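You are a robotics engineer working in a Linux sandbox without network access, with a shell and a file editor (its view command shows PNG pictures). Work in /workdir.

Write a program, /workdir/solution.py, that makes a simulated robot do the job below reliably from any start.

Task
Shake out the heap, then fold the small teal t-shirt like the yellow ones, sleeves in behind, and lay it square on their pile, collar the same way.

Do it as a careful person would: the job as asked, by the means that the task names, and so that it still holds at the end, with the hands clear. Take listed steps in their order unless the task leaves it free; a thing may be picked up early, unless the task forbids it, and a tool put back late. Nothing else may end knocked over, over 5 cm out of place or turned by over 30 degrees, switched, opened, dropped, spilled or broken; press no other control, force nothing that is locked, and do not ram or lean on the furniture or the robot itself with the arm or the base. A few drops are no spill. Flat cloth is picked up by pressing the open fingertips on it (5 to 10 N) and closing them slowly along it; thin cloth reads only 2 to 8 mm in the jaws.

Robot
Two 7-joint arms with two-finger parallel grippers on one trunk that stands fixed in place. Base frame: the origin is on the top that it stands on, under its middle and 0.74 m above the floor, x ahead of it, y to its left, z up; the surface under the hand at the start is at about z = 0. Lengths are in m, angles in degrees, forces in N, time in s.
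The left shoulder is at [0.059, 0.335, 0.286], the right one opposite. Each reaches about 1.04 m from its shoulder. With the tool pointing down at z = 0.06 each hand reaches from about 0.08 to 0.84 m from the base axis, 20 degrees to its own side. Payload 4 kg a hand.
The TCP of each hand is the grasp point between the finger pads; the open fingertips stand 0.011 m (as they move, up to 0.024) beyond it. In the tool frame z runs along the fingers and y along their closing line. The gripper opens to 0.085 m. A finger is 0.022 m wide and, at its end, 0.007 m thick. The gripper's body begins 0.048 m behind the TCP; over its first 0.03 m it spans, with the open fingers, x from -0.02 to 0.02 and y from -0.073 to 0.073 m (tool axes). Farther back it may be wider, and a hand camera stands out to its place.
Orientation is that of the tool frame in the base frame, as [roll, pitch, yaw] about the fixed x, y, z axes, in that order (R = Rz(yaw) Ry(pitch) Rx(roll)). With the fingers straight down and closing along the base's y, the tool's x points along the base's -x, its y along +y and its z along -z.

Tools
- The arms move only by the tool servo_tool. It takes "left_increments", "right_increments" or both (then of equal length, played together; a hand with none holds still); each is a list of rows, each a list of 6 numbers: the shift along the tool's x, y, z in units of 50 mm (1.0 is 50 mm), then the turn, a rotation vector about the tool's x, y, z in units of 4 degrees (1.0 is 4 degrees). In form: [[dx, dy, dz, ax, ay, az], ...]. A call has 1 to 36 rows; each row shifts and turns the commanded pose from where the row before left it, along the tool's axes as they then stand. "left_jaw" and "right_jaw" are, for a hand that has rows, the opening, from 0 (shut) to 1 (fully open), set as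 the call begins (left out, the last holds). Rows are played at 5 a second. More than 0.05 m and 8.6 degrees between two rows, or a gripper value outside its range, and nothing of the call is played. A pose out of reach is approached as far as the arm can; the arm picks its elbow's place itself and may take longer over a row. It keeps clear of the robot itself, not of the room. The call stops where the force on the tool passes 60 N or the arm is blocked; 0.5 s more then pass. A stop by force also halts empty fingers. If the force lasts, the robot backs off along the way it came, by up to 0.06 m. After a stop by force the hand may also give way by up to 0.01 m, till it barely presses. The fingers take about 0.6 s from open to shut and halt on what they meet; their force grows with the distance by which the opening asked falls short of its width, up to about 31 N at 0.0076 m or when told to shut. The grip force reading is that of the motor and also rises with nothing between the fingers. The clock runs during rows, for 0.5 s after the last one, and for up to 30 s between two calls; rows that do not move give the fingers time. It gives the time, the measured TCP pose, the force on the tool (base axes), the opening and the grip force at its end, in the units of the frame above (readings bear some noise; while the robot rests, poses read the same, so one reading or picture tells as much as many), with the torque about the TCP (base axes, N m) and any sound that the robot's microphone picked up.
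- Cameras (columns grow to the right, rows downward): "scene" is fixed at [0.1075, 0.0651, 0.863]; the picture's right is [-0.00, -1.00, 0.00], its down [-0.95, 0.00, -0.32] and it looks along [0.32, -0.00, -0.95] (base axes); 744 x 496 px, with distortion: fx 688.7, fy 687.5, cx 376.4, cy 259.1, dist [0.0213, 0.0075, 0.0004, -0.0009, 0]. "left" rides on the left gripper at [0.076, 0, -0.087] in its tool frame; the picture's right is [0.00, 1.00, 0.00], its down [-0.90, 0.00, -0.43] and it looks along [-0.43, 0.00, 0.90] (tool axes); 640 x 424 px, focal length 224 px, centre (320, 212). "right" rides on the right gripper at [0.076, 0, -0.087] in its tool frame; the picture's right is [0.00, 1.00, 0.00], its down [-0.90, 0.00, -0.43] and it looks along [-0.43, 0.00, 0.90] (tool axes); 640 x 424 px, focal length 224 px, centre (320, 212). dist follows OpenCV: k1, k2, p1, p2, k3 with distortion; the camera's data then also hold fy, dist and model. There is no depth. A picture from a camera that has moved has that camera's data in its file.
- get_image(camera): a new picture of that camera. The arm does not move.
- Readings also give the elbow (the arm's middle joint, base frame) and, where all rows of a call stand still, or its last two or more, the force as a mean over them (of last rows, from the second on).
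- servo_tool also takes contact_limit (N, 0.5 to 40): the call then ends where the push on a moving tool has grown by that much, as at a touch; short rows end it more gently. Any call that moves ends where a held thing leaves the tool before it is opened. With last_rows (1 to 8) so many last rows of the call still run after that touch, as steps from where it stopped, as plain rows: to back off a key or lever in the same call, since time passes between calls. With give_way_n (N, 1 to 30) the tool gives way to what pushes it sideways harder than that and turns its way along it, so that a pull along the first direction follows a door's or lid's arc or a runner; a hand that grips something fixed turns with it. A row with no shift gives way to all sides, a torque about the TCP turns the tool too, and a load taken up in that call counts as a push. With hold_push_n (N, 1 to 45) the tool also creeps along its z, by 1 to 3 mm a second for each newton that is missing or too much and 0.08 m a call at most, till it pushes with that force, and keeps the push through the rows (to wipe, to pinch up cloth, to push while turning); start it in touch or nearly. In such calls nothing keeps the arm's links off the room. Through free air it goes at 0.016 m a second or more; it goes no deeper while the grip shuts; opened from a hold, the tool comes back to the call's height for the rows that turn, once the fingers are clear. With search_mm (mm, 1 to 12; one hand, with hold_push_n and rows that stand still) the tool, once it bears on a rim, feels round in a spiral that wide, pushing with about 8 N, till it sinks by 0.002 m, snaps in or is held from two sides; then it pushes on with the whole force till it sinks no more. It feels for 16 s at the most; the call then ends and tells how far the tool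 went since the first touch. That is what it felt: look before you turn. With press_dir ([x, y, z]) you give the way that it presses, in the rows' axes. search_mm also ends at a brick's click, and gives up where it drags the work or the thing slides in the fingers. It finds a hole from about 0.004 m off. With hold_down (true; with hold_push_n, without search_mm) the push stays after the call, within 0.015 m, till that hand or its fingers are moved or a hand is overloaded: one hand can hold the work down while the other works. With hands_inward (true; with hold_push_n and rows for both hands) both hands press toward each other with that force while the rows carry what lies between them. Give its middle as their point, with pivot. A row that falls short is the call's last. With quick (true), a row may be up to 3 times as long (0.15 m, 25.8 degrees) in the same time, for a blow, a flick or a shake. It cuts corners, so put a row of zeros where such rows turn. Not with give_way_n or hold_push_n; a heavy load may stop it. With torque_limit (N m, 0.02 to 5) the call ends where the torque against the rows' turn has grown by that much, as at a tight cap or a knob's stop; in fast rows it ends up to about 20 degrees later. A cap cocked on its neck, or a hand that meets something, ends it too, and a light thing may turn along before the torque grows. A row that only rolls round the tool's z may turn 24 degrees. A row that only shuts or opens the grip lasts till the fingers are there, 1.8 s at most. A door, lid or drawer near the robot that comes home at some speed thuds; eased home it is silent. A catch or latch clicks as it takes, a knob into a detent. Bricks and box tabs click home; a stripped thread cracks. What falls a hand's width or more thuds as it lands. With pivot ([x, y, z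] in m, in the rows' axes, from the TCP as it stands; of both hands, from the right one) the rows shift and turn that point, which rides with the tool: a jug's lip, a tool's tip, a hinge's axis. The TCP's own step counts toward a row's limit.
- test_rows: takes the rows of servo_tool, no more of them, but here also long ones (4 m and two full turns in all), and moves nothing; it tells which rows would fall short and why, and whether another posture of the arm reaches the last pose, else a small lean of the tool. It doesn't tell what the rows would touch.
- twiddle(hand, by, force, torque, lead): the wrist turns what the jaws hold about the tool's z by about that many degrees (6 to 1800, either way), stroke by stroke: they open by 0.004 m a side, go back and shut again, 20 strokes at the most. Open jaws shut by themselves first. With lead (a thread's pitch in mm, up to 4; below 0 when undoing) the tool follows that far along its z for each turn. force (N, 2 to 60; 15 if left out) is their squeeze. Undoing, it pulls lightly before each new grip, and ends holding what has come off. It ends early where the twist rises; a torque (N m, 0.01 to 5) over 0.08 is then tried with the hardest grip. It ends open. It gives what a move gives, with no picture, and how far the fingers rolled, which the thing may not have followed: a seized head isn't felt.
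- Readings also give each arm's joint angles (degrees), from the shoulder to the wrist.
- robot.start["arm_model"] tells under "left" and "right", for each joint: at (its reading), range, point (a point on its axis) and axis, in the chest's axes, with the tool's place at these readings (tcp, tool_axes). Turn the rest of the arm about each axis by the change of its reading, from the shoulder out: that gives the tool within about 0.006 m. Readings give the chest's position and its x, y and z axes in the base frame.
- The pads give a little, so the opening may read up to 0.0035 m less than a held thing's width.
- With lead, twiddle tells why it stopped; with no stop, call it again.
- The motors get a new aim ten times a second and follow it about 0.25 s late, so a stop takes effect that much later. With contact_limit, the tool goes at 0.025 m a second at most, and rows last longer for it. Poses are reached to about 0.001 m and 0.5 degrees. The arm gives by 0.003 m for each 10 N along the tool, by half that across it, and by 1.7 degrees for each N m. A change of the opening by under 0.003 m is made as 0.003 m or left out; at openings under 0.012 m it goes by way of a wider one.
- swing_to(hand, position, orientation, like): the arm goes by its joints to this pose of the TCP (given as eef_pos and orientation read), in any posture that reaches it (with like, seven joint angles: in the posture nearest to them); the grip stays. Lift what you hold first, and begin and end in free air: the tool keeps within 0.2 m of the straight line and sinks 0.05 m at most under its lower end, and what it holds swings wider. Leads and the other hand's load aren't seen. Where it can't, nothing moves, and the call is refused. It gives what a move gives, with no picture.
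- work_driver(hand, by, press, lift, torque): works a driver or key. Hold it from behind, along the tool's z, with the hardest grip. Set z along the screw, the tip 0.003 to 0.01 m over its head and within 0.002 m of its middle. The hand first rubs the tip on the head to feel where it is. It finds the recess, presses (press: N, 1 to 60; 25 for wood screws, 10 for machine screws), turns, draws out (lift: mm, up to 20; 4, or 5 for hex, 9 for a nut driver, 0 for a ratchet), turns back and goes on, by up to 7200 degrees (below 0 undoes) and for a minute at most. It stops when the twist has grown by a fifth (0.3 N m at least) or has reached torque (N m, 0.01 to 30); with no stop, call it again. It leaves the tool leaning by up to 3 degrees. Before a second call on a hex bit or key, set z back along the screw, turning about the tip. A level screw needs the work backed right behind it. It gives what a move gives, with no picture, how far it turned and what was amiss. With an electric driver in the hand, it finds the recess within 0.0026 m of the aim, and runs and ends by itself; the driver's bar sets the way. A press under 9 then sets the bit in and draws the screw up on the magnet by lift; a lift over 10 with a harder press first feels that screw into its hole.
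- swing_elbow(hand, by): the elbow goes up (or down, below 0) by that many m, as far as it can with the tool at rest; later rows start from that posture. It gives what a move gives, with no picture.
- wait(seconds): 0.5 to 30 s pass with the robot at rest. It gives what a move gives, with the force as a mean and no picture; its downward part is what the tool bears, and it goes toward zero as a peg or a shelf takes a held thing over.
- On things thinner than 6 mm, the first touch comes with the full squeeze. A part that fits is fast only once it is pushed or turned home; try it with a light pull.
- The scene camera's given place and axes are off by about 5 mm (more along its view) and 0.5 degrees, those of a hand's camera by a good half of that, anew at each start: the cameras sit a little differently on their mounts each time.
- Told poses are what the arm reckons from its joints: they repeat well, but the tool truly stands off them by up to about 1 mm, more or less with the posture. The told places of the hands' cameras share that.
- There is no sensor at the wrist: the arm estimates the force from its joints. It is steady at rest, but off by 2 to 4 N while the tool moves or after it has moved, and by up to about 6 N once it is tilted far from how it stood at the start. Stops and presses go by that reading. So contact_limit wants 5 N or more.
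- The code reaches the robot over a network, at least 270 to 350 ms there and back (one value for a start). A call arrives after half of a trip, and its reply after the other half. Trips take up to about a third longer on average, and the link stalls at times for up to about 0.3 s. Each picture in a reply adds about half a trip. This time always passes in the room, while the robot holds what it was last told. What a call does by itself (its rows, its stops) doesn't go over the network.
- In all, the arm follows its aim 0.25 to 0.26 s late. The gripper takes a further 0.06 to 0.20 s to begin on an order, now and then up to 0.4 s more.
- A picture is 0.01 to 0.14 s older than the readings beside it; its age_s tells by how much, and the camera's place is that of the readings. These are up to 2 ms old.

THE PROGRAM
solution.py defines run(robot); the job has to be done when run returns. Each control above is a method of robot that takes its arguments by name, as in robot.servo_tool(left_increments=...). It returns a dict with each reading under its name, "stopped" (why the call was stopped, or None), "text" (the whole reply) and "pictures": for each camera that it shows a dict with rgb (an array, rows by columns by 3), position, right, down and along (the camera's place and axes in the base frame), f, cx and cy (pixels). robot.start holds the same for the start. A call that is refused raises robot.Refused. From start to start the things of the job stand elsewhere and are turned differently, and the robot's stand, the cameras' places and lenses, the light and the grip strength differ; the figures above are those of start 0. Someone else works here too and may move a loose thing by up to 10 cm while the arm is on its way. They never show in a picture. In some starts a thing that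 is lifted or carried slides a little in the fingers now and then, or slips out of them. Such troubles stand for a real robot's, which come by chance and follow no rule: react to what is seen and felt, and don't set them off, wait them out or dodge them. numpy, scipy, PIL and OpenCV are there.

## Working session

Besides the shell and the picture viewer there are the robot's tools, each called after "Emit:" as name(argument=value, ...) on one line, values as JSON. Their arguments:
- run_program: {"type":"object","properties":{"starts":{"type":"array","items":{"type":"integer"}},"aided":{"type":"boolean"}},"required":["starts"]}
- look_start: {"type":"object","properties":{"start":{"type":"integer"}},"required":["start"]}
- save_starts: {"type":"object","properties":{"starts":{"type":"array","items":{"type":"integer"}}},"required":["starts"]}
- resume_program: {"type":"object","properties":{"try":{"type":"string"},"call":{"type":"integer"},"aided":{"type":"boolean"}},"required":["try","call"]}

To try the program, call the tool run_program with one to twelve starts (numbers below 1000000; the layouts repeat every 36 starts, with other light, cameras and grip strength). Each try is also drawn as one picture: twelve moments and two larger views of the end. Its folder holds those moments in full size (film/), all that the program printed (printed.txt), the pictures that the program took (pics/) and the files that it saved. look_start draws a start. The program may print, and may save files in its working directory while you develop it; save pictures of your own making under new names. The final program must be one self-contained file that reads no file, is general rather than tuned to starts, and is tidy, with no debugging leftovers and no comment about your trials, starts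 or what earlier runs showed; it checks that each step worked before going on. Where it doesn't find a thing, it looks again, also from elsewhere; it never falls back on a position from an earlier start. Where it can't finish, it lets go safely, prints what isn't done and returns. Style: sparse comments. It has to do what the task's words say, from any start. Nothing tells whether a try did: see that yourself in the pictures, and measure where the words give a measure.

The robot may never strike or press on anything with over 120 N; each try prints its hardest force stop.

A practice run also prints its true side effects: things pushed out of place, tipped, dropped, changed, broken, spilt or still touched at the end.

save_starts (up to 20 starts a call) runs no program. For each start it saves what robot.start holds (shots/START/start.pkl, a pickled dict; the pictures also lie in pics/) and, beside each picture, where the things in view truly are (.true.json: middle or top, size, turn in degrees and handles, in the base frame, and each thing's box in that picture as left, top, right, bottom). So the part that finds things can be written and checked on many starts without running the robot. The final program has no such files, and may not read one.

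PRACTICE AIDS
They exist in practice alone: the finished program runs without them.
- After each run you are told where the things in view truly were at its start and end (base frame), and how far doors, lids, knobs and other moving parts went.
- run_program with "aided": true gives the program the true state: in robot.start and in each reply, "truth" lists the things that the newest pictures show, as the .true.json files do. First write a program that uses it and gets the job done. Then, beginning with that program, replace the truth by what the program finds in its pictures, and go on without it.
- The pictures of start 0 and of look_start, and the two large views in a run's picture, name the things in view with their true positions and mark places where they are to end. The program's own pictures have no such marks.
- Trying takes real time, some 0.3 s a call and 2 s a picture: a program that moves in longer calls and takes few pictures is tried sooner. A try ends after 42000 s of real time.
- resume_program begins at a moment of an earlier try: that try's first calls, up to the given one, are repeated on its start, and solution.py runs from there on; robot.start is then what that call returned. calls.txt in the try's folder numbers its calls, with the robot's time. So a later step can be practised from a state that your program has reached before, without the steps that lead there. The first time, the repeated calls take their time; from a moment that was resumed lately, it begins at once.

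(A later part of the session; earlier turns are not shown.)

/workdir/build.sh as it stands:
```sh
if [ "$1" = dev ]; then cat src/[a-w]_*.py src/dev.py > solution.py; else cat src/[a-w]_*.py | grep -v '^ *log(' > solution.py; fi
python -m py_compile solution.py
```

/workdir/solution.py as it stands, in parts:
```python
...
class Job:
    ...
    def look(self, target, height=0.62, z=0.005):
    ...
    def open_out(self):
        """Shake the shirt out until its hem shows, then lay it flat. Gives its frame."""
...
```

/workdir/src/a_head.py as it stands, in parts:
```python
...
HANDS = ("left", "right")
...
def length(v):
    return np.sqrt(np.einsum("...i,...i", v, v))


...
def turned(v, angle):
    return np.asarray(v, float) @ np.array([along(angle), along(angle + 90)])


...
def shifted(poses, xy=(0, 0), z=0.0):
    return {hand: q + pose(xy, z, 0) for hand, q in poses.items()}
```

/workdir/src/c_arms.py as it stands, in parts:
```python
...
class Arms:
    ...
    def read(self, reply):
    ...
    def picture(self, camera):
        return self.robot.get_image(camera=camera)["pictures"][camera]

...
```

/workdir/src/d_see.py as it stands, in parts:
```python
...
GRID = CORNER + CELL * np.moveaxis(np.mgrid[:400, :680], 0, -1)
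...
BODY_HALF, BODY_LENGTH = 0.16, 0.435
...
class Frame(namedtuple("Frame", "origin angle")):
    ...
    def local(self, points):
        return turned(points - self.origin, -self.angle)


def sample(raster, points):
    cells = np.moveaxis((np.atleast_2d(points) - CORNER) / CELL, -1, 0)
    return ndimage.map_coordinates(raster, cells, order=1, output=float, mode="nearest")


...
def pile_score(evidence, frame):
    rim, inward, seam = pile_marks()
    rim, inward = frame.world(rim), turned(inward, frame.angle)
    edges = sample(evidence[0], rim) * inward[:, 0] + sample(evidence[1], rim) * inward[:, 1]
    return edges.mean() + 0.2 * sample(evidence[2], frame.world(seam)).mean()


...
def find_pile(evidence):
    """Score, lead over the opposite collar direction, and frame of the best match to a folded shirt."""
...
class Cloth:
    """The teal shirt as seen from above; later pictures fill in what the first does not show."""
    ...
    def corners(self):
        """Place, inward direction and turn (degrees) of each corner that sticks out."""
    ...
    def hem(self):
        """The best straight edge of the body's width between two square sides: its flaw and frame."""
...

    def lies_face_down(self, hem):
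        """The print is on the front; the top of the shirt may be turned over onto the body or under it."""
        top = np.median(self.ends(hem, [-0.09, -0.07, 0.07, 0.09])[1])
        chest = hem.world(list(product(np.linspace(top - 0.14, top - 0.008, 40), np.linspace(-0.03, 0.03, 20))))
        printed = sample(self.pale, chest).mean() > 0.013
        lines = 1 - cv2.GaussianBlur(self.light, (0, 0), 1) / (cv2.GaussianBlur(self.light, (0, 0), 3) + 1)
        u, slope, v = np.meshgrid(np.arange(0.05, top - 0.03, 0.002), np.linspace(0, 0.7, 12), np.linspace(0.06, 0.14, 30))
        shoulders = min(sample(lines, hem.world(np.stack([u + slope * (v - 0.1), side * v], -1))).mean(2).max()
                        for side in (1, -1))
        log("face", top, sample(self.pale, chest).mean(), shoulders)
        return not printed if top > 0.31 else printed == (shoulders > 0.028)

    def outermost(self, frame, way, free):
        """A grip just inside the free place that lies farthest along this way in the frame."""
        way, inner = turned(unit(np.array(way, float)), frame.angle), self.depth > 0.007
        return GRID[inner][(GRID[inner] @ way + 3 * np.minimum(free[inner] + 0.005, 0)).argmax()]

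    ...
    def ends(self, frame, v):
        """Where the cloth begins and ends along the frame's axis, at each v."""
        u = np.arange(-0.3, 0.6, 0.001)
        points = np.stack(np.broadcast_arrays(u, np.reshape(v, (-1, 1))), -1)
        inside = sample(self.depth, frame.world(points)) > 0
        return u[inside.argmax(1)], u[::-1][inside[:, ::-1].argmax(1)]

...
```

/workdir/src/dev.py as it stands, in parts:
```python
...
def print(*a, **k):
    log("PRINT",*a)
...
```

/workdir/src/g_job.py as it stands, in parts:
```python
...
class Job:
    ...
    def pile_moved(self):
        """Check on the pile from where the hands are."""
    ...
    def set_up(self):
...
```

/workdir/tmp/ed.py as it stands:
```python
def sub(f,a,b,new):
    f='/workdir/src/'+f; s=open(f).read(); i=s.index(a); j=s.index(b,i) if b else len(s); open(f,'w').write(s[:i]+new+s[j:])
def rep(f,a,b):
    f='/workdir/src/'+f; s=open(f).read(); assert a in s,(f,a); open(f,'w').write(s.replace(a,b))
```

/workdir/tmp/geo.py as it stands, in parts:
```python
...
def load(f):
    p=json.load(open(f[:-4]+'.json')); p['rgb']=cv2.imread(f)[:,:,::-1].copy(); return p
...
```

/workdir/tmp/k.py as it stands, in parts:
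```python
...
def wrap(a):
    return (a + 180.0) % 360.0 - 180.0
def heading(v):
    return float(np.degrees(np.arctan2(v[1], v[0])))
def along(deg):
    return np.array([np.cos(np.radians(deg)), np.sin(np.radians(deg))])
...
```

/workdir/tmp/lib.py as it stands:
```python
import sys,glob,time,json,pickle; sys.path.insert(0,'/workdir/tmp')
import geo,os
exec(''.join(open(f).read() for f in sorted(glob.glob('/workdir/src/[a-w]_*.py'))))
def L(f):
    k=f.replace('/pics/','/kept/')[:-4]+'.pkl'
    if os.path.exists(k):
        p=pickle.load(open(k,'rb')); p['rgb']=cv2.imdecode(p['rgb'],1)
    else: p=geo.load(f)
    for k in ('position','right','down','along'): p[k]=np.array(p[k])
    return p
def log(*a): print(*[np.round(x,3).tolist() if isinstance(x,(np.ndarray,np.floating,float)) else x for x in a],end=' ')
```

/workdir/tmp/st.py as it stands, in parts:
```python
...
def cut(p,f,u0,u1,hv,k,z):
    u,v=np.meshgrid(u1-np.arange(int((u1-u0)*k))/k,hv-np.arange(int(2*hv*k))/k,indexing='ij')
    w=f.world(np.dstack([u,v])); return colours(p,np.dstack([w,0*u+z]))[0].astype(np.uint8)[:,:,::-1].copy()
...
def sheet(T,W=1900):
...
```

```bash
cd /workdir && cat > tmp/t39.py <<'E'
__name__='x'
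exec(open('tmp/st.py').read())
def log(*a): pass
R=pickle.load(open('tmp/triples.pkl','rb')); out=[]
for x in R:
    if not x[1]: continue
    table=np.unpackbits(x[0]).reshape(GRID.shape[:2])>0; d=x[1][0][0]
    fs=sorted(glob.glob(d+'/pics/*.png'),key=lambda f:int(os.path.basename(f).split('_')[0])); N=[int(os.path.basename(f).split('_')[0]) for f in fs]
    seq=[]; run=0
    for i,f in enumerate(fs):
        if 'scene' in f and i>6:
            j=i-4
            if N[j]==N[j+1]-1: j-=1
            c=Cloth([L(fs[j])],table)
            if not c.found: seq.append('?'); continue
            if len(c.unseen) and N[j]-N[j-1]<4: c=Cloth([L(fs[j-1]),L(fs[j])],table)
            flaw=c.hem()[0]; bad=flaw>1.3 or c.area<.06
            k='h' if not bad else 'o' if c.area<.048 else 'X'; seq.append(k); run=run+1 if k=='X' else 0
            if k=='X': out.append((fs[j],run,x[0]))
    if 'X' in seq: print(d[5:],''.join(seq),end=' | ')
pickle.dump(out,open('tmp/X39.pkl','wb')); print(len(out))
E
time python tmp/t39.py
```

```text
021_start104 oXoXoXXXhhhoho | 021_start123 ooooXXXhXho | 022_start139 ohoXoXhhhho | 023_start1023 oh?XoXho | 024_start1015 oh?XXXXXXXh? | 024_start1027 ohoXooXXhhXXXho | 024_start1030 oh?XoXXXXXXhh? | 024_start1036 ohoXoXho | 028_start1066 ohh?XX?XXhh?XXXhh? | 028_start1069 ohoXoXXhhoXoXXho | 028_start1072 oXo | 029_start1114 ohoXXhoXXXhhXXhh? | 031_start2022 ohoooXXh? | 031_start2045 ?ohhhhoXoXXhho | 033_start1059 ohoooXXhhoooXXXhoooXXXXhhoooXXho | 033_start1077 oX? | 036_start1049 ohoXXXho | 036_start1064 ohoXXhoXohho | 036_start1076 ohoXXXXXXXXXXXXXhXh? | 93
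real	0m36.272s
user	0m34.142s
sys	0m1.468s
```

```bash
cd /workdir && cat > tmp/t40.py <<'E'
__name__='x'
exec(open('tmp/st.py').read())
def log(*a): pass
def loose_hem(self):
    options = [(np.inf, None)]
    for p, q in combinations([c.place for c in self.corners() if c.turn > 50], 2):
        flaw = np.abs(sample(self.depth, np.linspace(p, q, 30))).mean() / 0.008 + abs(length(p - q) / 2 - BODY_HALF) / 0.02
        options.append((flaw, (p,q)))
    return min(options, key=first)
T=[]; k=300
for f,run,tb in pickle.load(open('tmp/X39.pkl','rb')):
    table=np.unpackbits(tb).reshape(GRID.shape[:2])>0
    p=L(f); c=Cloth([p],table); o=cut(p,Frame(c.middle,0),-.3,.3,.31,k,.005)
    px=lambda p:(int((.31-p[1]+c.middle[1])*k),int((.3-p[0]+c.middle[0])*k))
    fl,pq=loose_hem(c)
    if fl<3:
        for g in pq: cv2.circle(o,px(g),4,(255,0,0) if fl<1.6 else (0,0,255),-1)
    cv2.putText(o,'%d|%.1f %.1f %s'%(run,c.hem()[0],fl,'%.0f'%(1e3*length(pq[0]-pq[1])) if pq else ''),(2,12),0,.42,(0,0,0),1); T.append(o)
sheet(T,1900)
E
python tmp/t40.py
```

```text
(no output)
```

View /workdir/tmp/a.jpg

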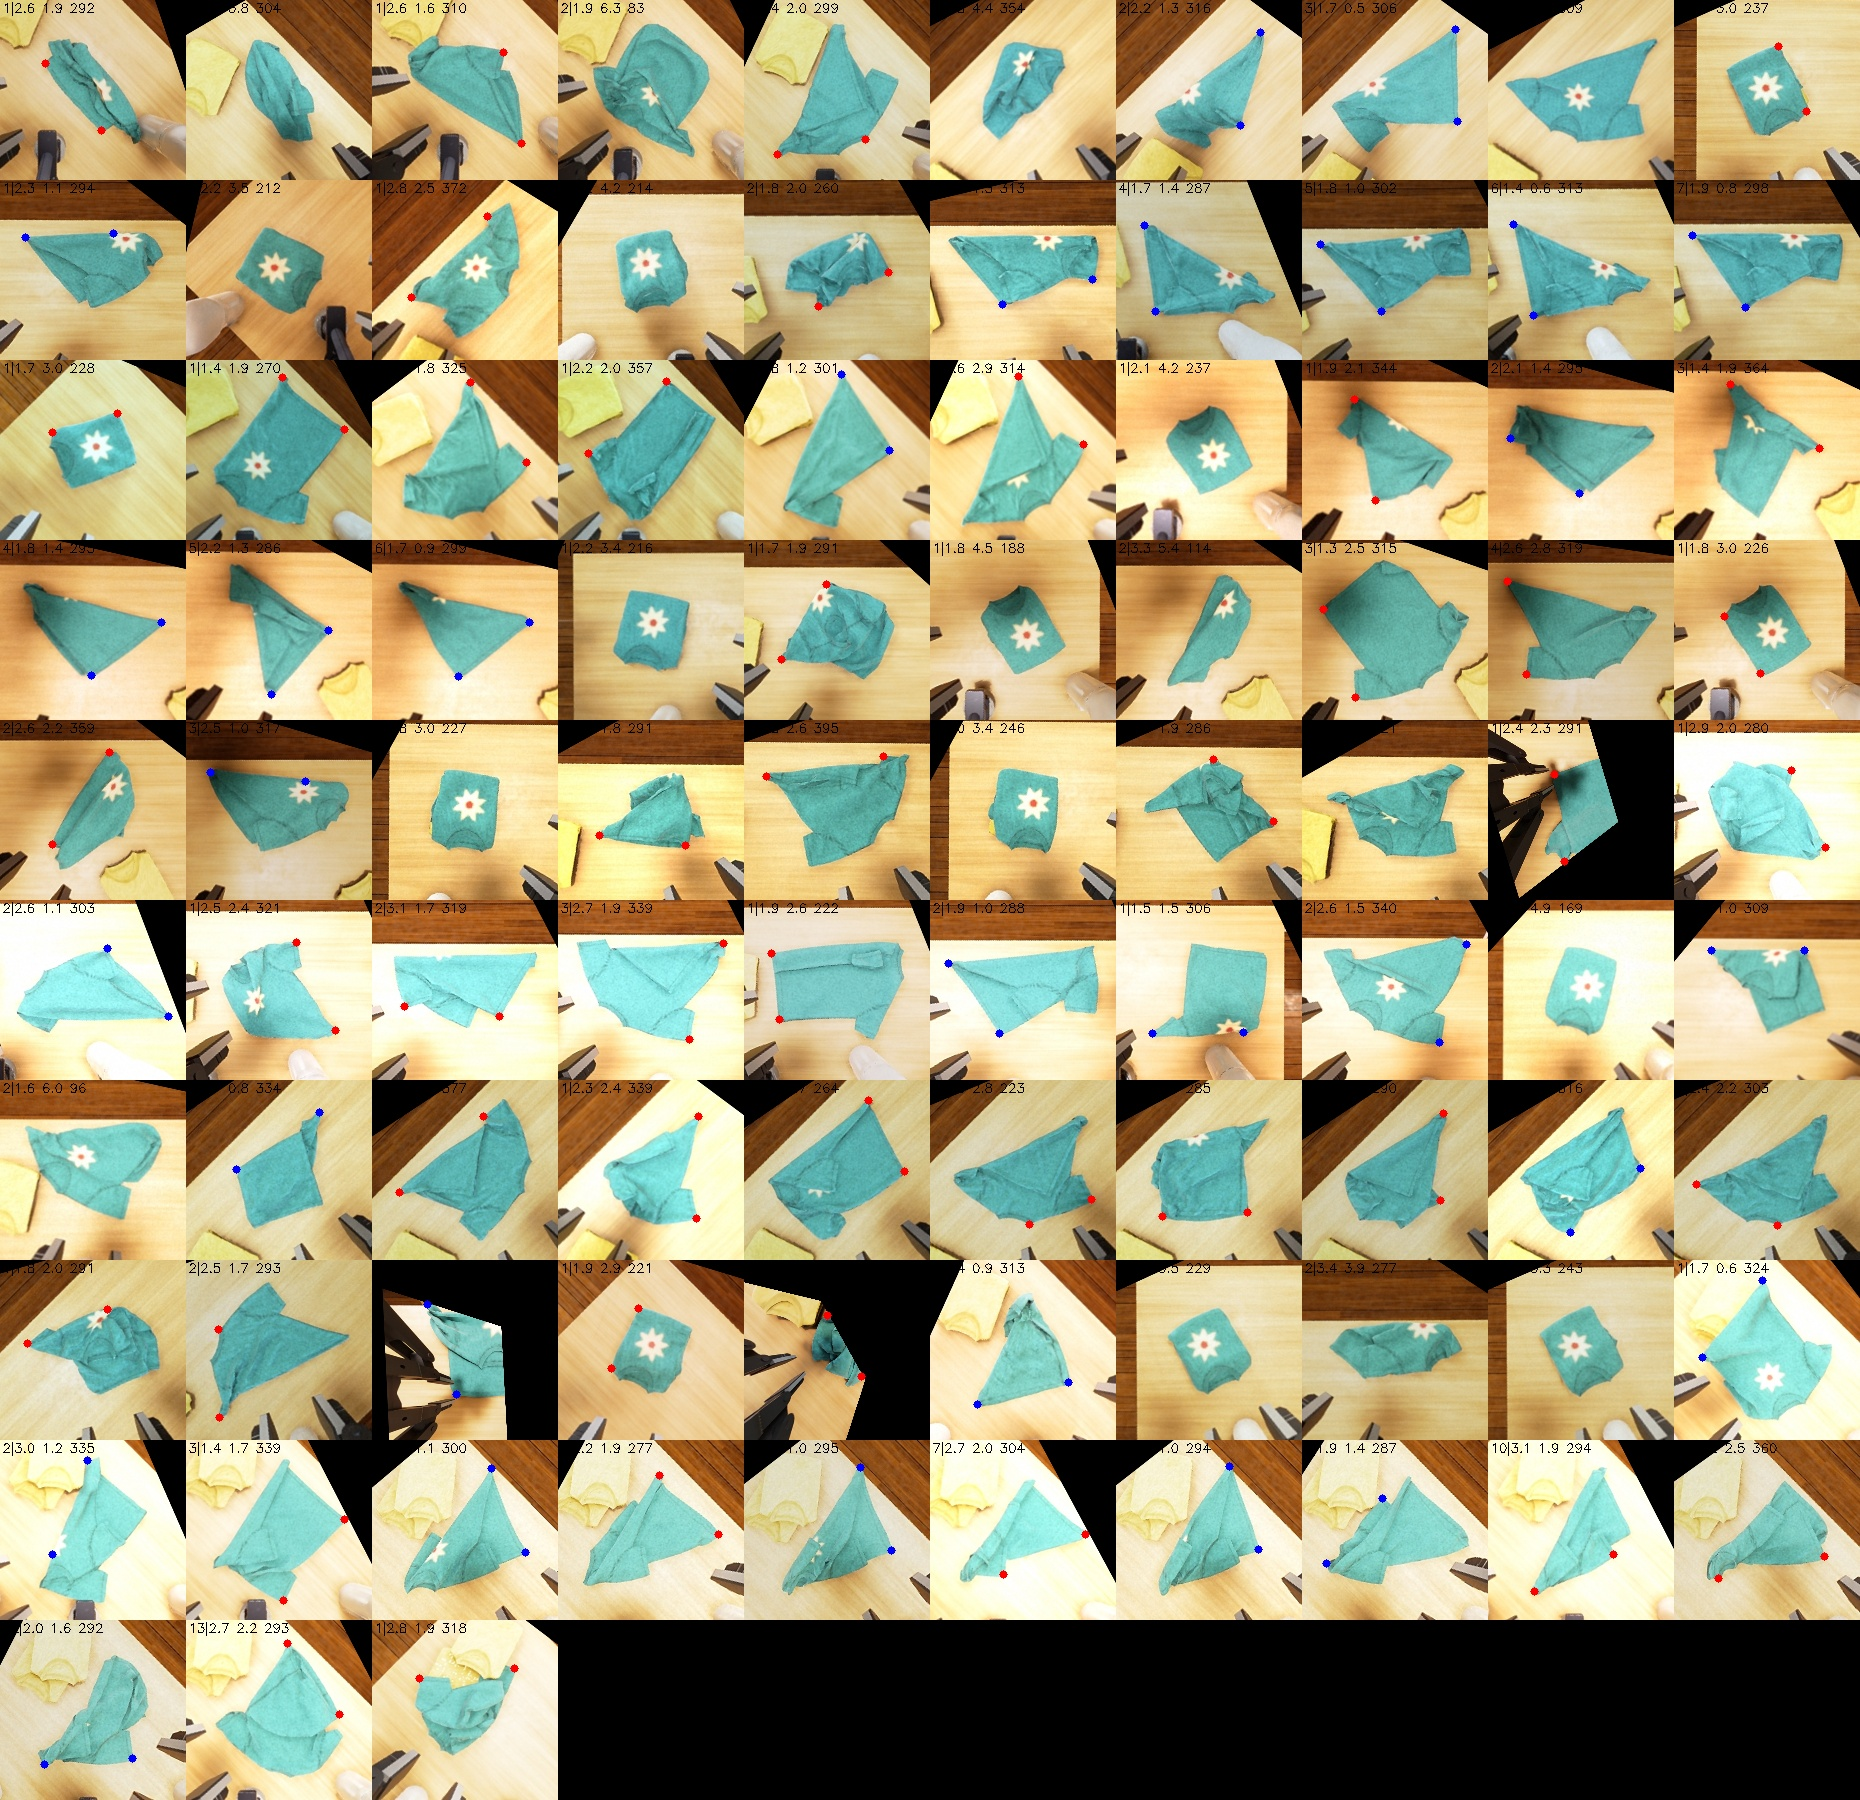

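```bash
cd /workdir && cat tmp/ed.py; grep -n "def pile_moved" -A14 src/g_job.py; grep -n "def open_out" -A30 src/g_job.py; python - <<'E'
import re
f='src/d_see.py'; s=open(f).read()
s=s.replace('''    def lies_face_down(self, hem):''','''    def straight_edge(self):
        """The edge from corner to corner that is most like a hem, however the sides run: its flaw and frame."""
        options, centre = [(np.inf, None)], GRID[self.mask].mean(0)
        for p, q in combinations([corner.place for corner in self.corners() if corner.turn > 55], 2):
            square = turned(p - q, 90)
            frame = Frame((p + q) / 2, heading(square * np.sign(square @ (centre - p))))
            u, v = frame.local(self.rim).T
            if (np.abs(v) - u).max() < length(p - q) / 2 + 0.008:
                bends = np.abs(sample(self.depth, np.linspace(p, q, 30))).mean()
                options.append((bends / 0.006 + abs(length(p - q) - 0.3) / 0.06, frame))
        return min(options, key=first)

    def lies_face_down(self, hem):''')
s=s.replace('''        top = np.median(self.ends(hem, [-0.09, -0.07, 0.07, 0.09])[1])
''','''        top = max(np.median(self.ends(hem, [-0.09, -0.07, 0.07, 0.09])[1]), 0.1)
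''')
open(f,'w').write(s)
E
cat > tmp/t40.py <<'E'
__name__='x'
exec(open('tmp/st.py').read())
def log(*a): pass
T=[]; k=330
for f,run,tb in pickle.load(open('tmp/X39.pkl','rb')):
    table=np.unpackbits(tb).reshape(GRID.shape[:2])>0
    p=L(f); c=Cloth([p],table); o=cut(p,Frame(c.middle,0),-.3,.3,.31,k,.005)
    px=lambda p:(int((.31-p[1]+c.middle[1])*k),int((.3-p[0]+c.middle[0])*k))
    fl,hem=c.straight_edge()
    if fl<1.7 and c.area>.052:
        for side in (1,-1): cv2.circle(o,px(c.outermost(hem,(-1,side),np.ones(GRID.shape[:2]))),4,(255,0,0) if fl<1.3 and c.area>.06 else (0,0,255),-1)
        cv2.putText(o,'%d|%.1f a%.0f %s'%(run,fl,c.area*1e3,'down' if c.lies_face_down(hem) else 'up'),(2,190),0,.5,(0,0,0),1); T.append(o)
sheet(T,1900)
E
python tmp/t40.py
```

```text
def sub(f,a,b,new):
    f='/workdir/src/'+f; s=open(f).read(); i=s.index(a); j=s.index(b,i) if b else len(s); open(f,'w').write(s[:i]+new+s[j:])
def rep(f,a,b):
    f='/workdir/src/'+f; s=open(f).read(); assert a in s,(f,a); open(f,'w').write(s.replace(a,b))
45:    def pile_moved(self):
46-        """Check on the pile from where the hands are."""
47-        evidence, old = self.evidence([self.arms.picture(hand) for hand in HANDS]), self.room.pile
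48-        score, _, pile = find_pile(evidence * (length(GRID - old.origin) < 0.3))
49-        stays = refined(lambda f: pile_score(evidence, f), old)
50-        log("watch", score, stays[0], length(pile.origin - old.origin))
51-        if score < 0.7 or length((stays[1] if stays[0] > score - 0.3 else pile).origin - old.origin) < 0.022:
52-            return False
53-        pile = Frame(pile.origin, old.angle + wrap(2 * (pile.angle - old.angle)) / 2)
54-        self.room = Room(self.table, refined(lambda f: pile_score(evidence, f), pile)[1])
55-        log("TROUBLE pile moved", old, self.room.pile)
56-        return True
57-
58-    def set_up(self):
59-        pictures = []
280:    def open_out(self):
281-        """Shake the shirt out until its hem shows, then lay it flat. Gives its frame."""
282-        by_hem = 0
283-        for attempt in range(12):
284-            flaw, hem = self.cloth.hem()
285-            flat = self.cloth.match(SPREAD, hem.angle)
286-            log("hem", flaw, self.cloth.area, flat, self.cloth.shows_print())
287-            leeway = 1 + 0.08 * attempt
288-            if flat.mean < 0.0038 * leeway and flat.worst < 0.0145 * leeway and not self.cloth.shows_print():
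289-                return flat.frame
290-            try:
291-                if flaw > 1.3 or self.cloth.area < 0.06:
292-                    by_hem = 0
293-                    self.shake_out(self.far_pairs())
294-                elif by_hem < 2:
295-                    by_hem += 1
296-                    self.lay_by_hem(hem)
297-                else:
298-                    by_hem = 0
299-                    sleeves = np.array([self.cloth.outermost(hem, (0.6, side), self.room.for_fingers) for side in (1, -1)])
300-                    self.shake_out([(-2, sleeves)] + self.far_pairs())
301-            except Trouble as trouble:
302-                self.recover(trouble)
303-        raise Trouble("the shirt would not lie flat")
304-
305-    # folding
306-
307-    def fold(self, holds, opening, trim=None):
308-        plan = best_plan(holds)
309-        log("fold", plan.cost, plan.hands, sample(self.room.for_fingers, np.array(holds[0][:2])))
310-        keys = [leg[-1] for leg in plan.legs]
```

View /workdir/tmp/a.jpg

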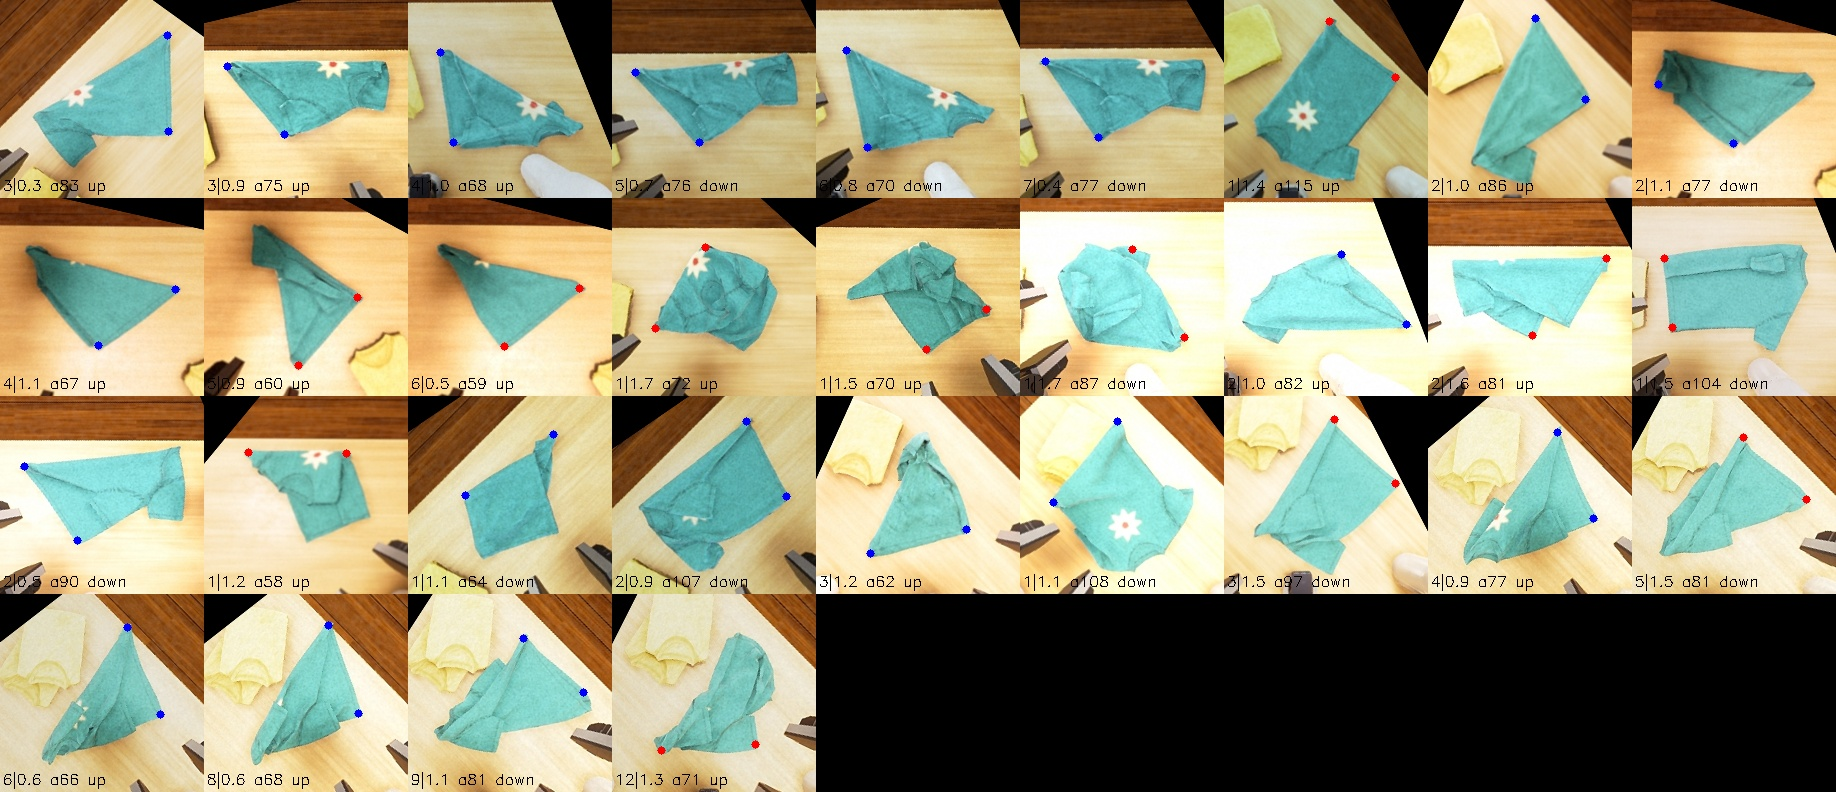

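```bash
cd /workdir && python - <<'E'
import pickle,numpy as np
O=pickle.load(open('tmp/O37.pkl','rb'))
for m in (2,3):
    A=np.array([o[m] for o in O]); ok=(A[:,1]>.75)&(A[:,2]>.12)
    print(ok.sum(),((A[:,1]>.85)&(A[:,2]>.18)).sum(),np.percentile(A[ok,3],[50,90,99,100]).round(4),np.percentile(A[ok,2],[1,5,25,50]).round(2))
    for i in np.argsort(-A[:,3]*ok)[:8]: print(O[i][0][5:],O[i][1],A[i].round(3).tolist())
E
grep -n "pile_moved" src/*.py
```

```text
477 442 [0.0059 0.0111 0.018  0.0237] [0.14 0.18 0.27 0.33]
031_start34 028_scene [0.791, 0.798, 0.137, 0.024, 3.111, 0.788]
031_start4 022_scene [1.023, 1.026, 0.233, 0.022, -3.56, 0.745]
021_start123 336_scene [1.358, 1.358, 0.361, 0.019, -1.426, 0.69]
028_start1048 141_scene [0.504, 0.763, 0.13, 0.019, 1.999, 0.707]
021_start123 369_scene [1.625, 1.625, 0.315, 0.019, -4.002, 1.032]
021_start123 402_scene [2.193, 2.193, 0.597, 0.018, -3.845, 0.874]
022_start135 027_scene [0.9, 0.9, 0.204, 0.017, 2.605, 0.9]
021_start123 436_scene [2.117, 2.117, 0.523, 0.017, -4.224, 0.898]
478 443 [0.0059 0.0111 0.018  0.0237] [0.14 0.18 0.27 0.33]
031_start34 028_scene [0.791, 0.798, 0.137, 0.024, 3.111, 0.788]
031_start4 022_scene [1.023, 1.026, 0.233, 0.022, -3.56, 0.745]
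021_start123 336_scene [1.358, 1.358, 0.361, 0.019, -1.426, 0.69]
028_start1048 141_scene [0.504, 0.763, 0.13, 0.019, 1.999, 0.707]
021_start123 369_scene [1.625, 1.625, 0.315, 0.019, -4.002, 1.032]
021_start123 402_scene [2.193, 2.193, 0.597, 0.018, -3.845, 0.874]
022_start135 027_scene [0.9, 0.9, 0.204, 0.017, 2.605, 0.9]
021_start123 436_scene [2.117, 2.117, 0.523, 0.017, -4.224, 0.898]
src/g_job.py:45:    def pile_moved(self):
src/g_job.py:178:        self.pile_moved()
src/g_job.py:444:        self.pile_moved()
```

```bash
cd /workdir && python - <<'E'
exec(open('tmp/ed.py').read())
sub('g_job.py','    def pile_moved(self):','    def set_up(self):','''    def watch_pile(self):
        """Follow the pile if it has been shifted. Hanging cloth may hide it, so only a clear sight counts."""
        evidence, old = self.evidence([self.arms.picture(hand) for hand in HANDS]), self.room.pile
        score, lead, pile = find_pile(evidence * (length(GRID - old.origin) < 0.3))
        clear = score > max(0.8, pile_score(evidence, old) + 0.3) and lead > 0.15
        log("watch", score, lead, length(pile.origin - old.origin))
        if clear and 0.03 < length(pile.origin - old.origin) < 0.12 and abs(wrap(pile.angle - old.angle)) < 45:
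            self.room = Room(self.table, pile)
            log("TROUBLE pile moved", old, self.room.pile)

''')
rep('g_job.py','self.pile_moved()','self.watch_pile()')
rep('g_job.py','''                return flat.frame
            try:
''','''                return flat.frame
            if flaw > 1.3 and attempt and not by_hem:
                flaw, hem = self.cloth.straight_edge()
                log("edge", flaw)
            try:
''')
E
cat > tmp/t41.py <<'E'
exec(open('tmp/lib.py').read())
from multiprocessing import Pool
cv2.setNumThreads(1)
def log(*a): pass
Room=namedtuple('Room','table pile')
def one(x):
    table=np.unpackbits(x[0]).reshape(GRID.shape[:2])>0; out=[]; rng=np.random.default_rng(len(x[1])+int(table.sum()))
    for n,(d,ns,true) in enumerate(x[1]):
        true=Frame(*true); ims=dict(zip(('scene','left','right'),[L(d+'/pics/'+n+'.png') for n in ns]))
        j=Job.__new__(Job); j.table=table
        class A: picture=staticmethod(lambda c:ims[c])
        j.arms=A; row=[n==len(x[1])-1]
        for r in (0,rng.uniform(.045,.1)):
            j.room=before=Room(table,Frame(true.origin+r*along(rng.uniform(0,360)),true.angle)); j.watch_pile()
            row+=[j.room is not before,length(j.room.pile.origin-true.origin)]
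        out.append(row)
    return out
A=np.array(sum(Pool(2).map(one,pickle.load(open('tmp/triples.pkl','rb'))),[]),float)
print(len(A),'false alarms',A[:,1].sum(),'found moves',A[:,3].mean().round(2),'with packet',A[A[:,0]>0,3].mean().round(2),'err',np.percentile(A[A[:,3]>0,4],[50,95,100]).round(3))
E
time python tmp/t41.py; grep -c . runs/036_start1049/calls.txt; python - <<'E'
import pickle
print([f for f,r,t in pickle.load(open('/workdir/tmp/X39.pkl','rb')) if '036_start1049' in f or '024_start1015' in f or '024_start1030' in f])
E
```

```text
579 false alarms 0.0 found moves 0.79 with packet 0.94 err [0.006 0.012 0.022]
381
['runs/024_start1015/pics/205_right.png', 'runs/024_start1015/pics/228_left.png', 'runs/024_start1015/pics/267_right.png', 'runs/024_start1015/pics/299_left.png', 'runs/024_start1015/pics/336_left.png', 'runs/024_start1015/pics/362_left.png', 'runs/024_start1015/pics/390_left.png', 'runs/024_start1030/pics/190_left.png', 'runs/024_start1030/pics/249_left.png', 'runs/024_start1030/pics/285_left.png', 'runs/024_start1030/pics/317_left.png', 'runs/024_start1030/pics/349_left.png', 'runs/024_start1030/pics/379_left.png', 'runs/024_start1030/pics/411_left.png', 'runs/036_start1049/pics/209_left.png', 'runs/036_start1049/pics/238_left.png', 'runs/036_start1049/pics/268_right.png']
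real	5m0.484s
user	9m13.810s
sys	0m28.415s
```

```bash
cd /workdir && k=$(ls runs/036_start1049/pics/*.png | grep -v /000_ | grep -n 268_right | cut -d: -f1); grep get_image runs/036_start1049/calls.txt | sed -n "${k}p"; sh build.sh dev && sed -i 's/if flaw > 1.3 and attempt and not by_hem:/if flaw > 1.3 and not by_hem:/; s/^                log("edge", flaw)/                log("edge", flaw); flaw -= 0.3 * (attempt == 0); self.cloth.area += 0.005 * (attempt == 0)/' solution.py && cat >> solution.py <<'E'
def run(robot):
    j=Job(robot); j.set_up(); j.look(j.cloth.middle); log("FLAT",j.open_out())
E
```

```text
228 483.6 s get_image
```

Emit:
resume_program(try="036_start1049", call=228)

```text
start 1049: the program crashed; ended at 510 s after 18 calls; force stops 0; side effects: child tee on the floor; picture: runs/037_start1049/film.png
truly, at the start (base frame, m): small teal t-shirt middle [0.281, 0.01, 0.031], its own corners (two of the hem, then the upper outer ends) [[0.308, -0.009, 0.008], [0.299, 0.016, 0.001], [0.317, 0.107, 0.001], [0.215, -0.07, 0.002]], the middle of its top edge [0.241, 0.036, 0.002], 22% lying open; folded yellow t-shirt middle [0.493, 0.198, 0.031], turned 68.0 degrees; folded yellow t-shirt middle [0.497, 0.205, 0.01], turned 65.0 degrees
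truly, at the end (base frame, m): small teal t-shirt middle [0.571, -0.151, -0.721], its own corners (two of the hem, then the upper outer ends) [[0.665, -0.109, -0.733], [0.568, 0.005, -0.738], [0.425, -0.223, -0.73], [0.553, -0.239, -0.739]], the middle of its top edge [0.622, -0.235, -0.738], 31% lying open; folded yellow t-shirt middle [0.493, 0.198, 0.031], turned 68.0 degrees; folded yellow t-shirt middle [0.497, 0.205, 0.01], turned 65.0 degrees
Traceback (most recent call last):
  File "solution.py", line 1478, in run
    j=Job(robot); j.set_up(); j.look(j.cloth.middle); log("FLAT",j.open_out())
                  ~~~~~~~~^^
  File "solution.py", line 993, in set_up
    raise Trouble("the teal shirt was not found" if self.room else "the pile was not found")
<run_path>.Trouble: the teal shirt was not found
```

View /workdir/runs/037_start1049/film.png

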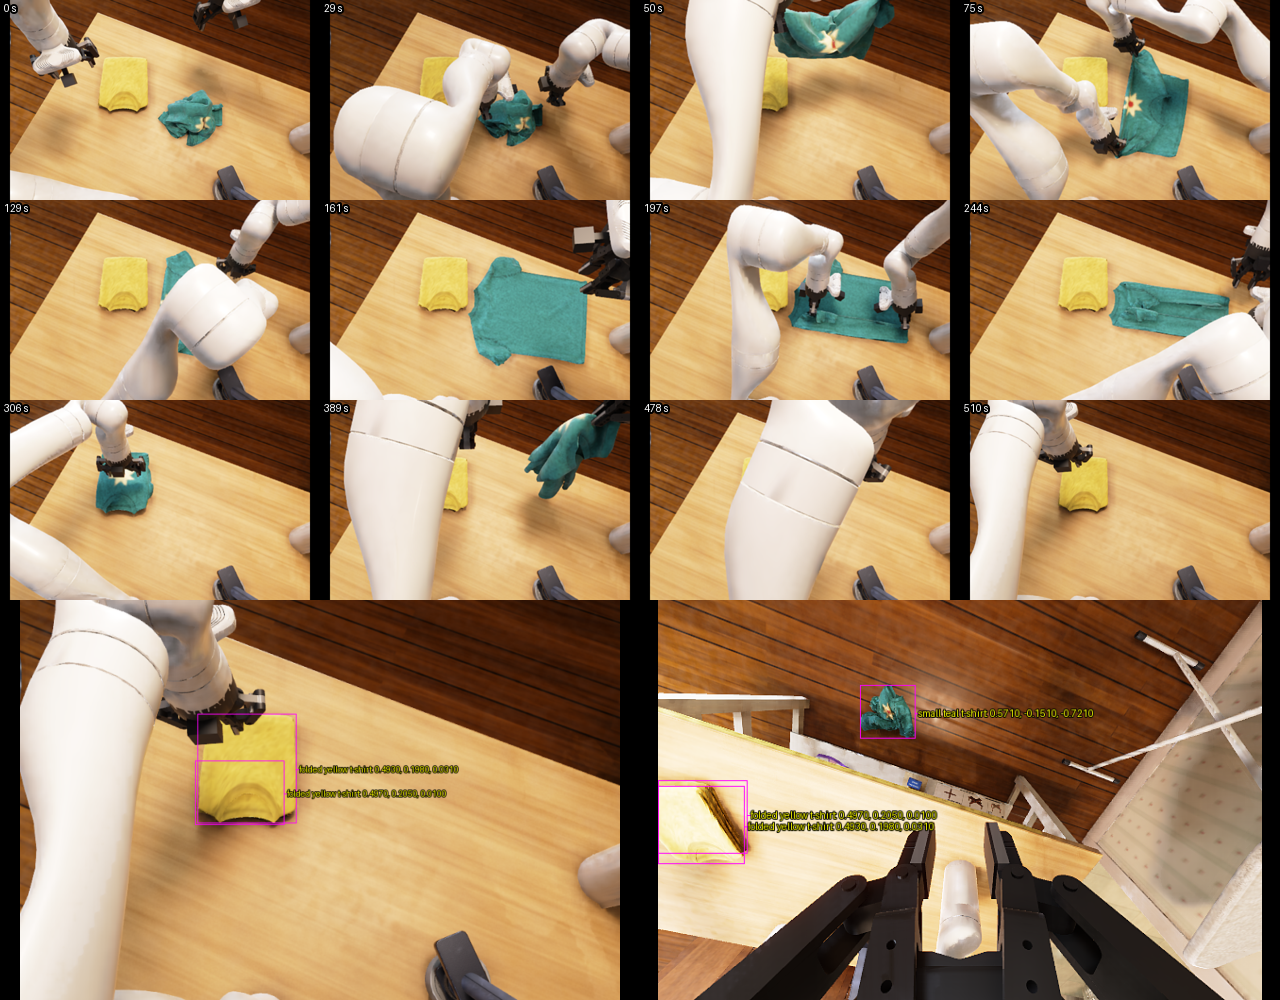

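```bash
cd /workdir; ls runs/037_start1049/pics runs/037_start1049/film | grep png | tr '\n' ' '; cut -c1-330 runs/037_start1049/log.txt | head -8; sed -n 200,240p runs/036_start1049/calls.txt | tr '\n' ';'; echo; sed -n 220,240p runs/037_start1049/calls.txt | tr '\n' ';'; ls runs/036_start1049/pics | grep png | sed -n 45,75p | tr '\n' ' '
```

```text
00_0s.png 01_29s.png 02_50s.png 03_75s.png 04_129s.png 05_161s.png 06_197s.png 07_244s.png 08_306s.png 09_389s.png 10_478s.png 11_510s.png 268_right.png 270_left.png 271_right.png 272_scene.png 274_left.png 276_left.png 277_right.png 278_scene.png 280_left.png 282_left.png 283_right.png 284_scene.png 286_left.png   servo 8   t 485.6 real 3  l:[0.373,0.271,0.492][-11,12,-2] F[-1.1,0.3,0.6] w0.0301 g0.0 r:[0.372,-0.267,0.491][11,12,2] F[-1.8,0.4,-1.3] w0.0294 g0.1
  look left ['270_left.png'] []
  look right ['271_right.png'] []
  look scene ['272_scene.png'] []
  servo 8   t 490.4 real 2  l:[0.433,0.215,0.296][-17,8,-3] F[-1.3,-1.2,0.2] w0.0301 g0.0 r:[0.405,-0.491,0.36][-25,0,0] F[-0.6,1.3,-1.4] w0.0294 g0.0
  look left ['274_left.png'] []
pile 1.115 0.282 Frame(origin=array([0.49049256, 0.19735698]), angle=np.float64(158.42532309414338))
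  servo 8   t 494.6 real 3  l:[0.272,0.435,0.493][26,11,6] F[-0.3,-1.0,-0.3] w0.0301 g0.1 r:[0.272,-0.436,0.492][-27,11,-6] F[-0.9,0.1,-2.3] w0.0294 g0.1
200 429.6 s get_image;201 430.1 s get_image;202 432.5 s servo_tool;203 434.0 s servo_tool;204 439.9 s servo_tool;205 444.2 s servo_tool;206 444.6 s get_image;207 445.1 s get_image;208 445.7 s get_image;209 447.3 s servo_tool;210 448.4 s servo_tool;211 449.4 s servo_tool;212 450.5 s servo_tool;213 451.5 s servo_tool;214 452.6 s servo_tool;215 453.6 s servo_tool;216 454.7 s servo_tool;217 455.7 s servo_tool;218 456.8 s servo_tool;219 460.1 s servo_tool;220 466.2 s servo_tool;221 471.4 s servo_tool;222 472.9 s servo_tool;223 475.0 s servo_tool;224 476.2 s servo_tool;225 479.5 s servo_tool;226 479.8 s get_image;227 483.2 s servo_tool;228 483.6 s get_image;229 494.1 s servo_tool;230 496.7 s swing_to;231 498.7 s swing_to;232 500.6 s swing_to;233 502.7 s swing_to;234 504.1 s servo_tool;235 504.4 s get_image;236 504.9 s get_image;237 506.6 s servo_tool;238 507.8 s servo_tool;239 509.3 s servo_tool;240 513.3 s servo_tool;
220 464.3 s servo_tool;221 469.3 s servo_tool;222 470.8 s servo_tool;223 473.5 s servo_tool;224 474.7 s servo_tool;225 478.0 s servo_tool;226 478.4 s get_image;227 481.8 s servo_tool;228 482.1 s get_image;229 485.6 s servo_tool;230 485.9 s get_image;231 486.4 s get_image;232 487.0 s get_image;233 490.4 s servo_tool;234 490.8 s get_image;235 494.6 s servo_tool;236 495.0 s get_image;237 495.5 s get_image;238 496.1 s get_image;239 500.0 s servo_tool;240 500.4 s get_image;171_left.png 172_right.png 182_left.png 184_right.png 185_scene.png 206_left.png 209_left.png 216_right.png 222_left.png 223_right.png 224_scene.png 233_left.png 235_right.png 238_left.png 240_right.png 245_left.png 246_right.png 247_scene.png 266_left.png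 268_right.png 276_left.png 277_right.png 283_left.png 284_right.png 285_scene.png 306_left.png 308_right.png 313_left.png 314_right.png 319_left.png 320_right.png 
```

```bash
cd /workdir && python - <<'E'
import numpy as np
A,B=[[l.split() for l in open(f'runs/{r}_start1049/calls.txt')] for r in ('036','037')]
ta,tb=[np.diff([0]+[float(x[1]) for x in X[:228]]) for X in (A,B)]
print([(A[i][0],A[i][1],A[i][3][:5],round(ta[i],1),round(tb[i],1)) for i in range(228) if abs(ta[i]-tb[i])>.25])
print([(A[i][0],B[i][1],A[i][3][:5],round(ta[i],1),round(tb[i],1)) for i in range(168,200)])
E
python - <<'E'
import cv2,numpy as np
d='runs/036_start1049/pics/'
n=[d+x+'.png' for x in '224_scene 233_left 235_right 238_left 247_scene 266_left'.split()]+['runs/037_start1049/film/09_389s.png','runs/037_start1049/pics/268_right.png']
T=[]
for x in n:
    a=cv2.resize(cv2.imread(x),(480,318)); cv2.putText(a,x[5:8]+x[-14:],(3,16),0,.55,(0,0,255),2); T.append(a)
cv2.imwrite('tmp/a.jpg',np.vstack([np.hstack(T[i:i+4]) for i in range(0,8,4)]))
E
```

```text
[('150', '291.8', 'get_i', np.float64(1.8), np.float64(0.4)), ('182', '378.7', 'servo', np.float64(3.0), np.float64(2.5)), ('183', '382.2', 'servo', np.float64(3.5), np.float64(4.0)), ('184', '385.0', 'servo', np.float64(2.8), np.float64(2.1)), ('190', '406.0', 'servo', np.float64(5.6), np.float64(5.1)), ('191', '408.0', 'servo', np.float64(2.0), np.float64(1.4)), ('192', '409.9', 'servo', np.float64(1.9), np.float64(2.7)), ('193', '411.3', 'servo', np.float64(1.4), np.float64(1.9)), ('202', '432.5', 'servo', np.float64(2.4), np.float64(1.6)), ('220', '466.2', 'servo', np.float64(6.1), np.float64(6.9)), ('223', '475.0', 'servo', np.float64(2.1), np.float64(2.7))]
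[('169', '353.1', 'servo', np.float64(2.7), np.float64(2.6)), ('170', '353.5', 'get_i', np.float64(0.4), np.float64(0.4)), ('171', '355.4', 'servo', np.float64(1.9), np.float64(1.9)), ('172', '357.9', 'servo', np.float64(2.5), np.float64(2.5)), ('173', '358.3', 'get_i', np.float64(0.4), np.float64(0.4)), ('174', '362.3', 'servo', np.float64(4.0), np.float64(4.0)), ('175', '364.8', 'swing', np.float64(2.5), np.float64(2.5)), ('176', '367.5', 'swing', np.float64(2.7), np.float64(2.7)), ('177', '369.6', 'swing', np.float64(2.1), np.float64(2.1)), ('178', '370.8', 'servo', np.float64(1.2), np.float64(1.2)), ('179', '371.1', 'get_i', np.float64(0.3), np.float64(0.3)), ('180', '372.8', 'servo', np.float64(1.7), np.float64(1.7)), ('181', '374.0', 'servo', np.float64(1.2), np.float64(1.2)), ('182', '376.5', 'servo', np.float64(3.0), np.float64(2.5)), ('183', '380.5', 'servo', np.float64(3.5), np.float64(4.0)), ('184', '382.6', 'servo', np.float64(2.8), np.float64(2.1)), ('185', '383.0', 'get_i', np.float64(0.4), np.float64(0.4)), ('186', '383.5', 'get_i', np.float64(0.5), np.float64(0.5)), ('187', '384.0', 'get_i', np.float64(0.6), np.float64(0.5)), ('188', '388.6', 'servo', np.float64(4.5), np.float64(4.6)), ('189', '397.9', 'servo', np.float64(9.4), np.float64(9.3)), ('190', '403.0', 'servo', np.float64(5.6), np.float64(5.1)), ('191', '404.4', 'servo', np.float64(2.0), np.float64(1.4)), ('192', '407.1', 'servo', np.float64(1.9), np.float64(2.7)), ('193', '409.0', 'servo', np.float64(1.4), np.float64(1.9)), ('194', '412.6', 'servo', np.float64(3.6), np.float64(3.6)), ('195', '413.1', 'get_i', np.float64(0.4), np.float64(0.5)), ('196', '416.5', 'servo', np.float64(3.5), np.float64(3.4)), ('197', '416.9', 'get_i', np.float64(0.3), np.float64(0.4)), ('198', '425.6', 'servo', np.float64(8.8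), np.float64(8.7)), ('199', '426.8', 'servo', np.float64(1.4), np.float64(1.2)), ('200', '427.2', 'get_i', np.float64(0.3), np.float64(0.4))]
```

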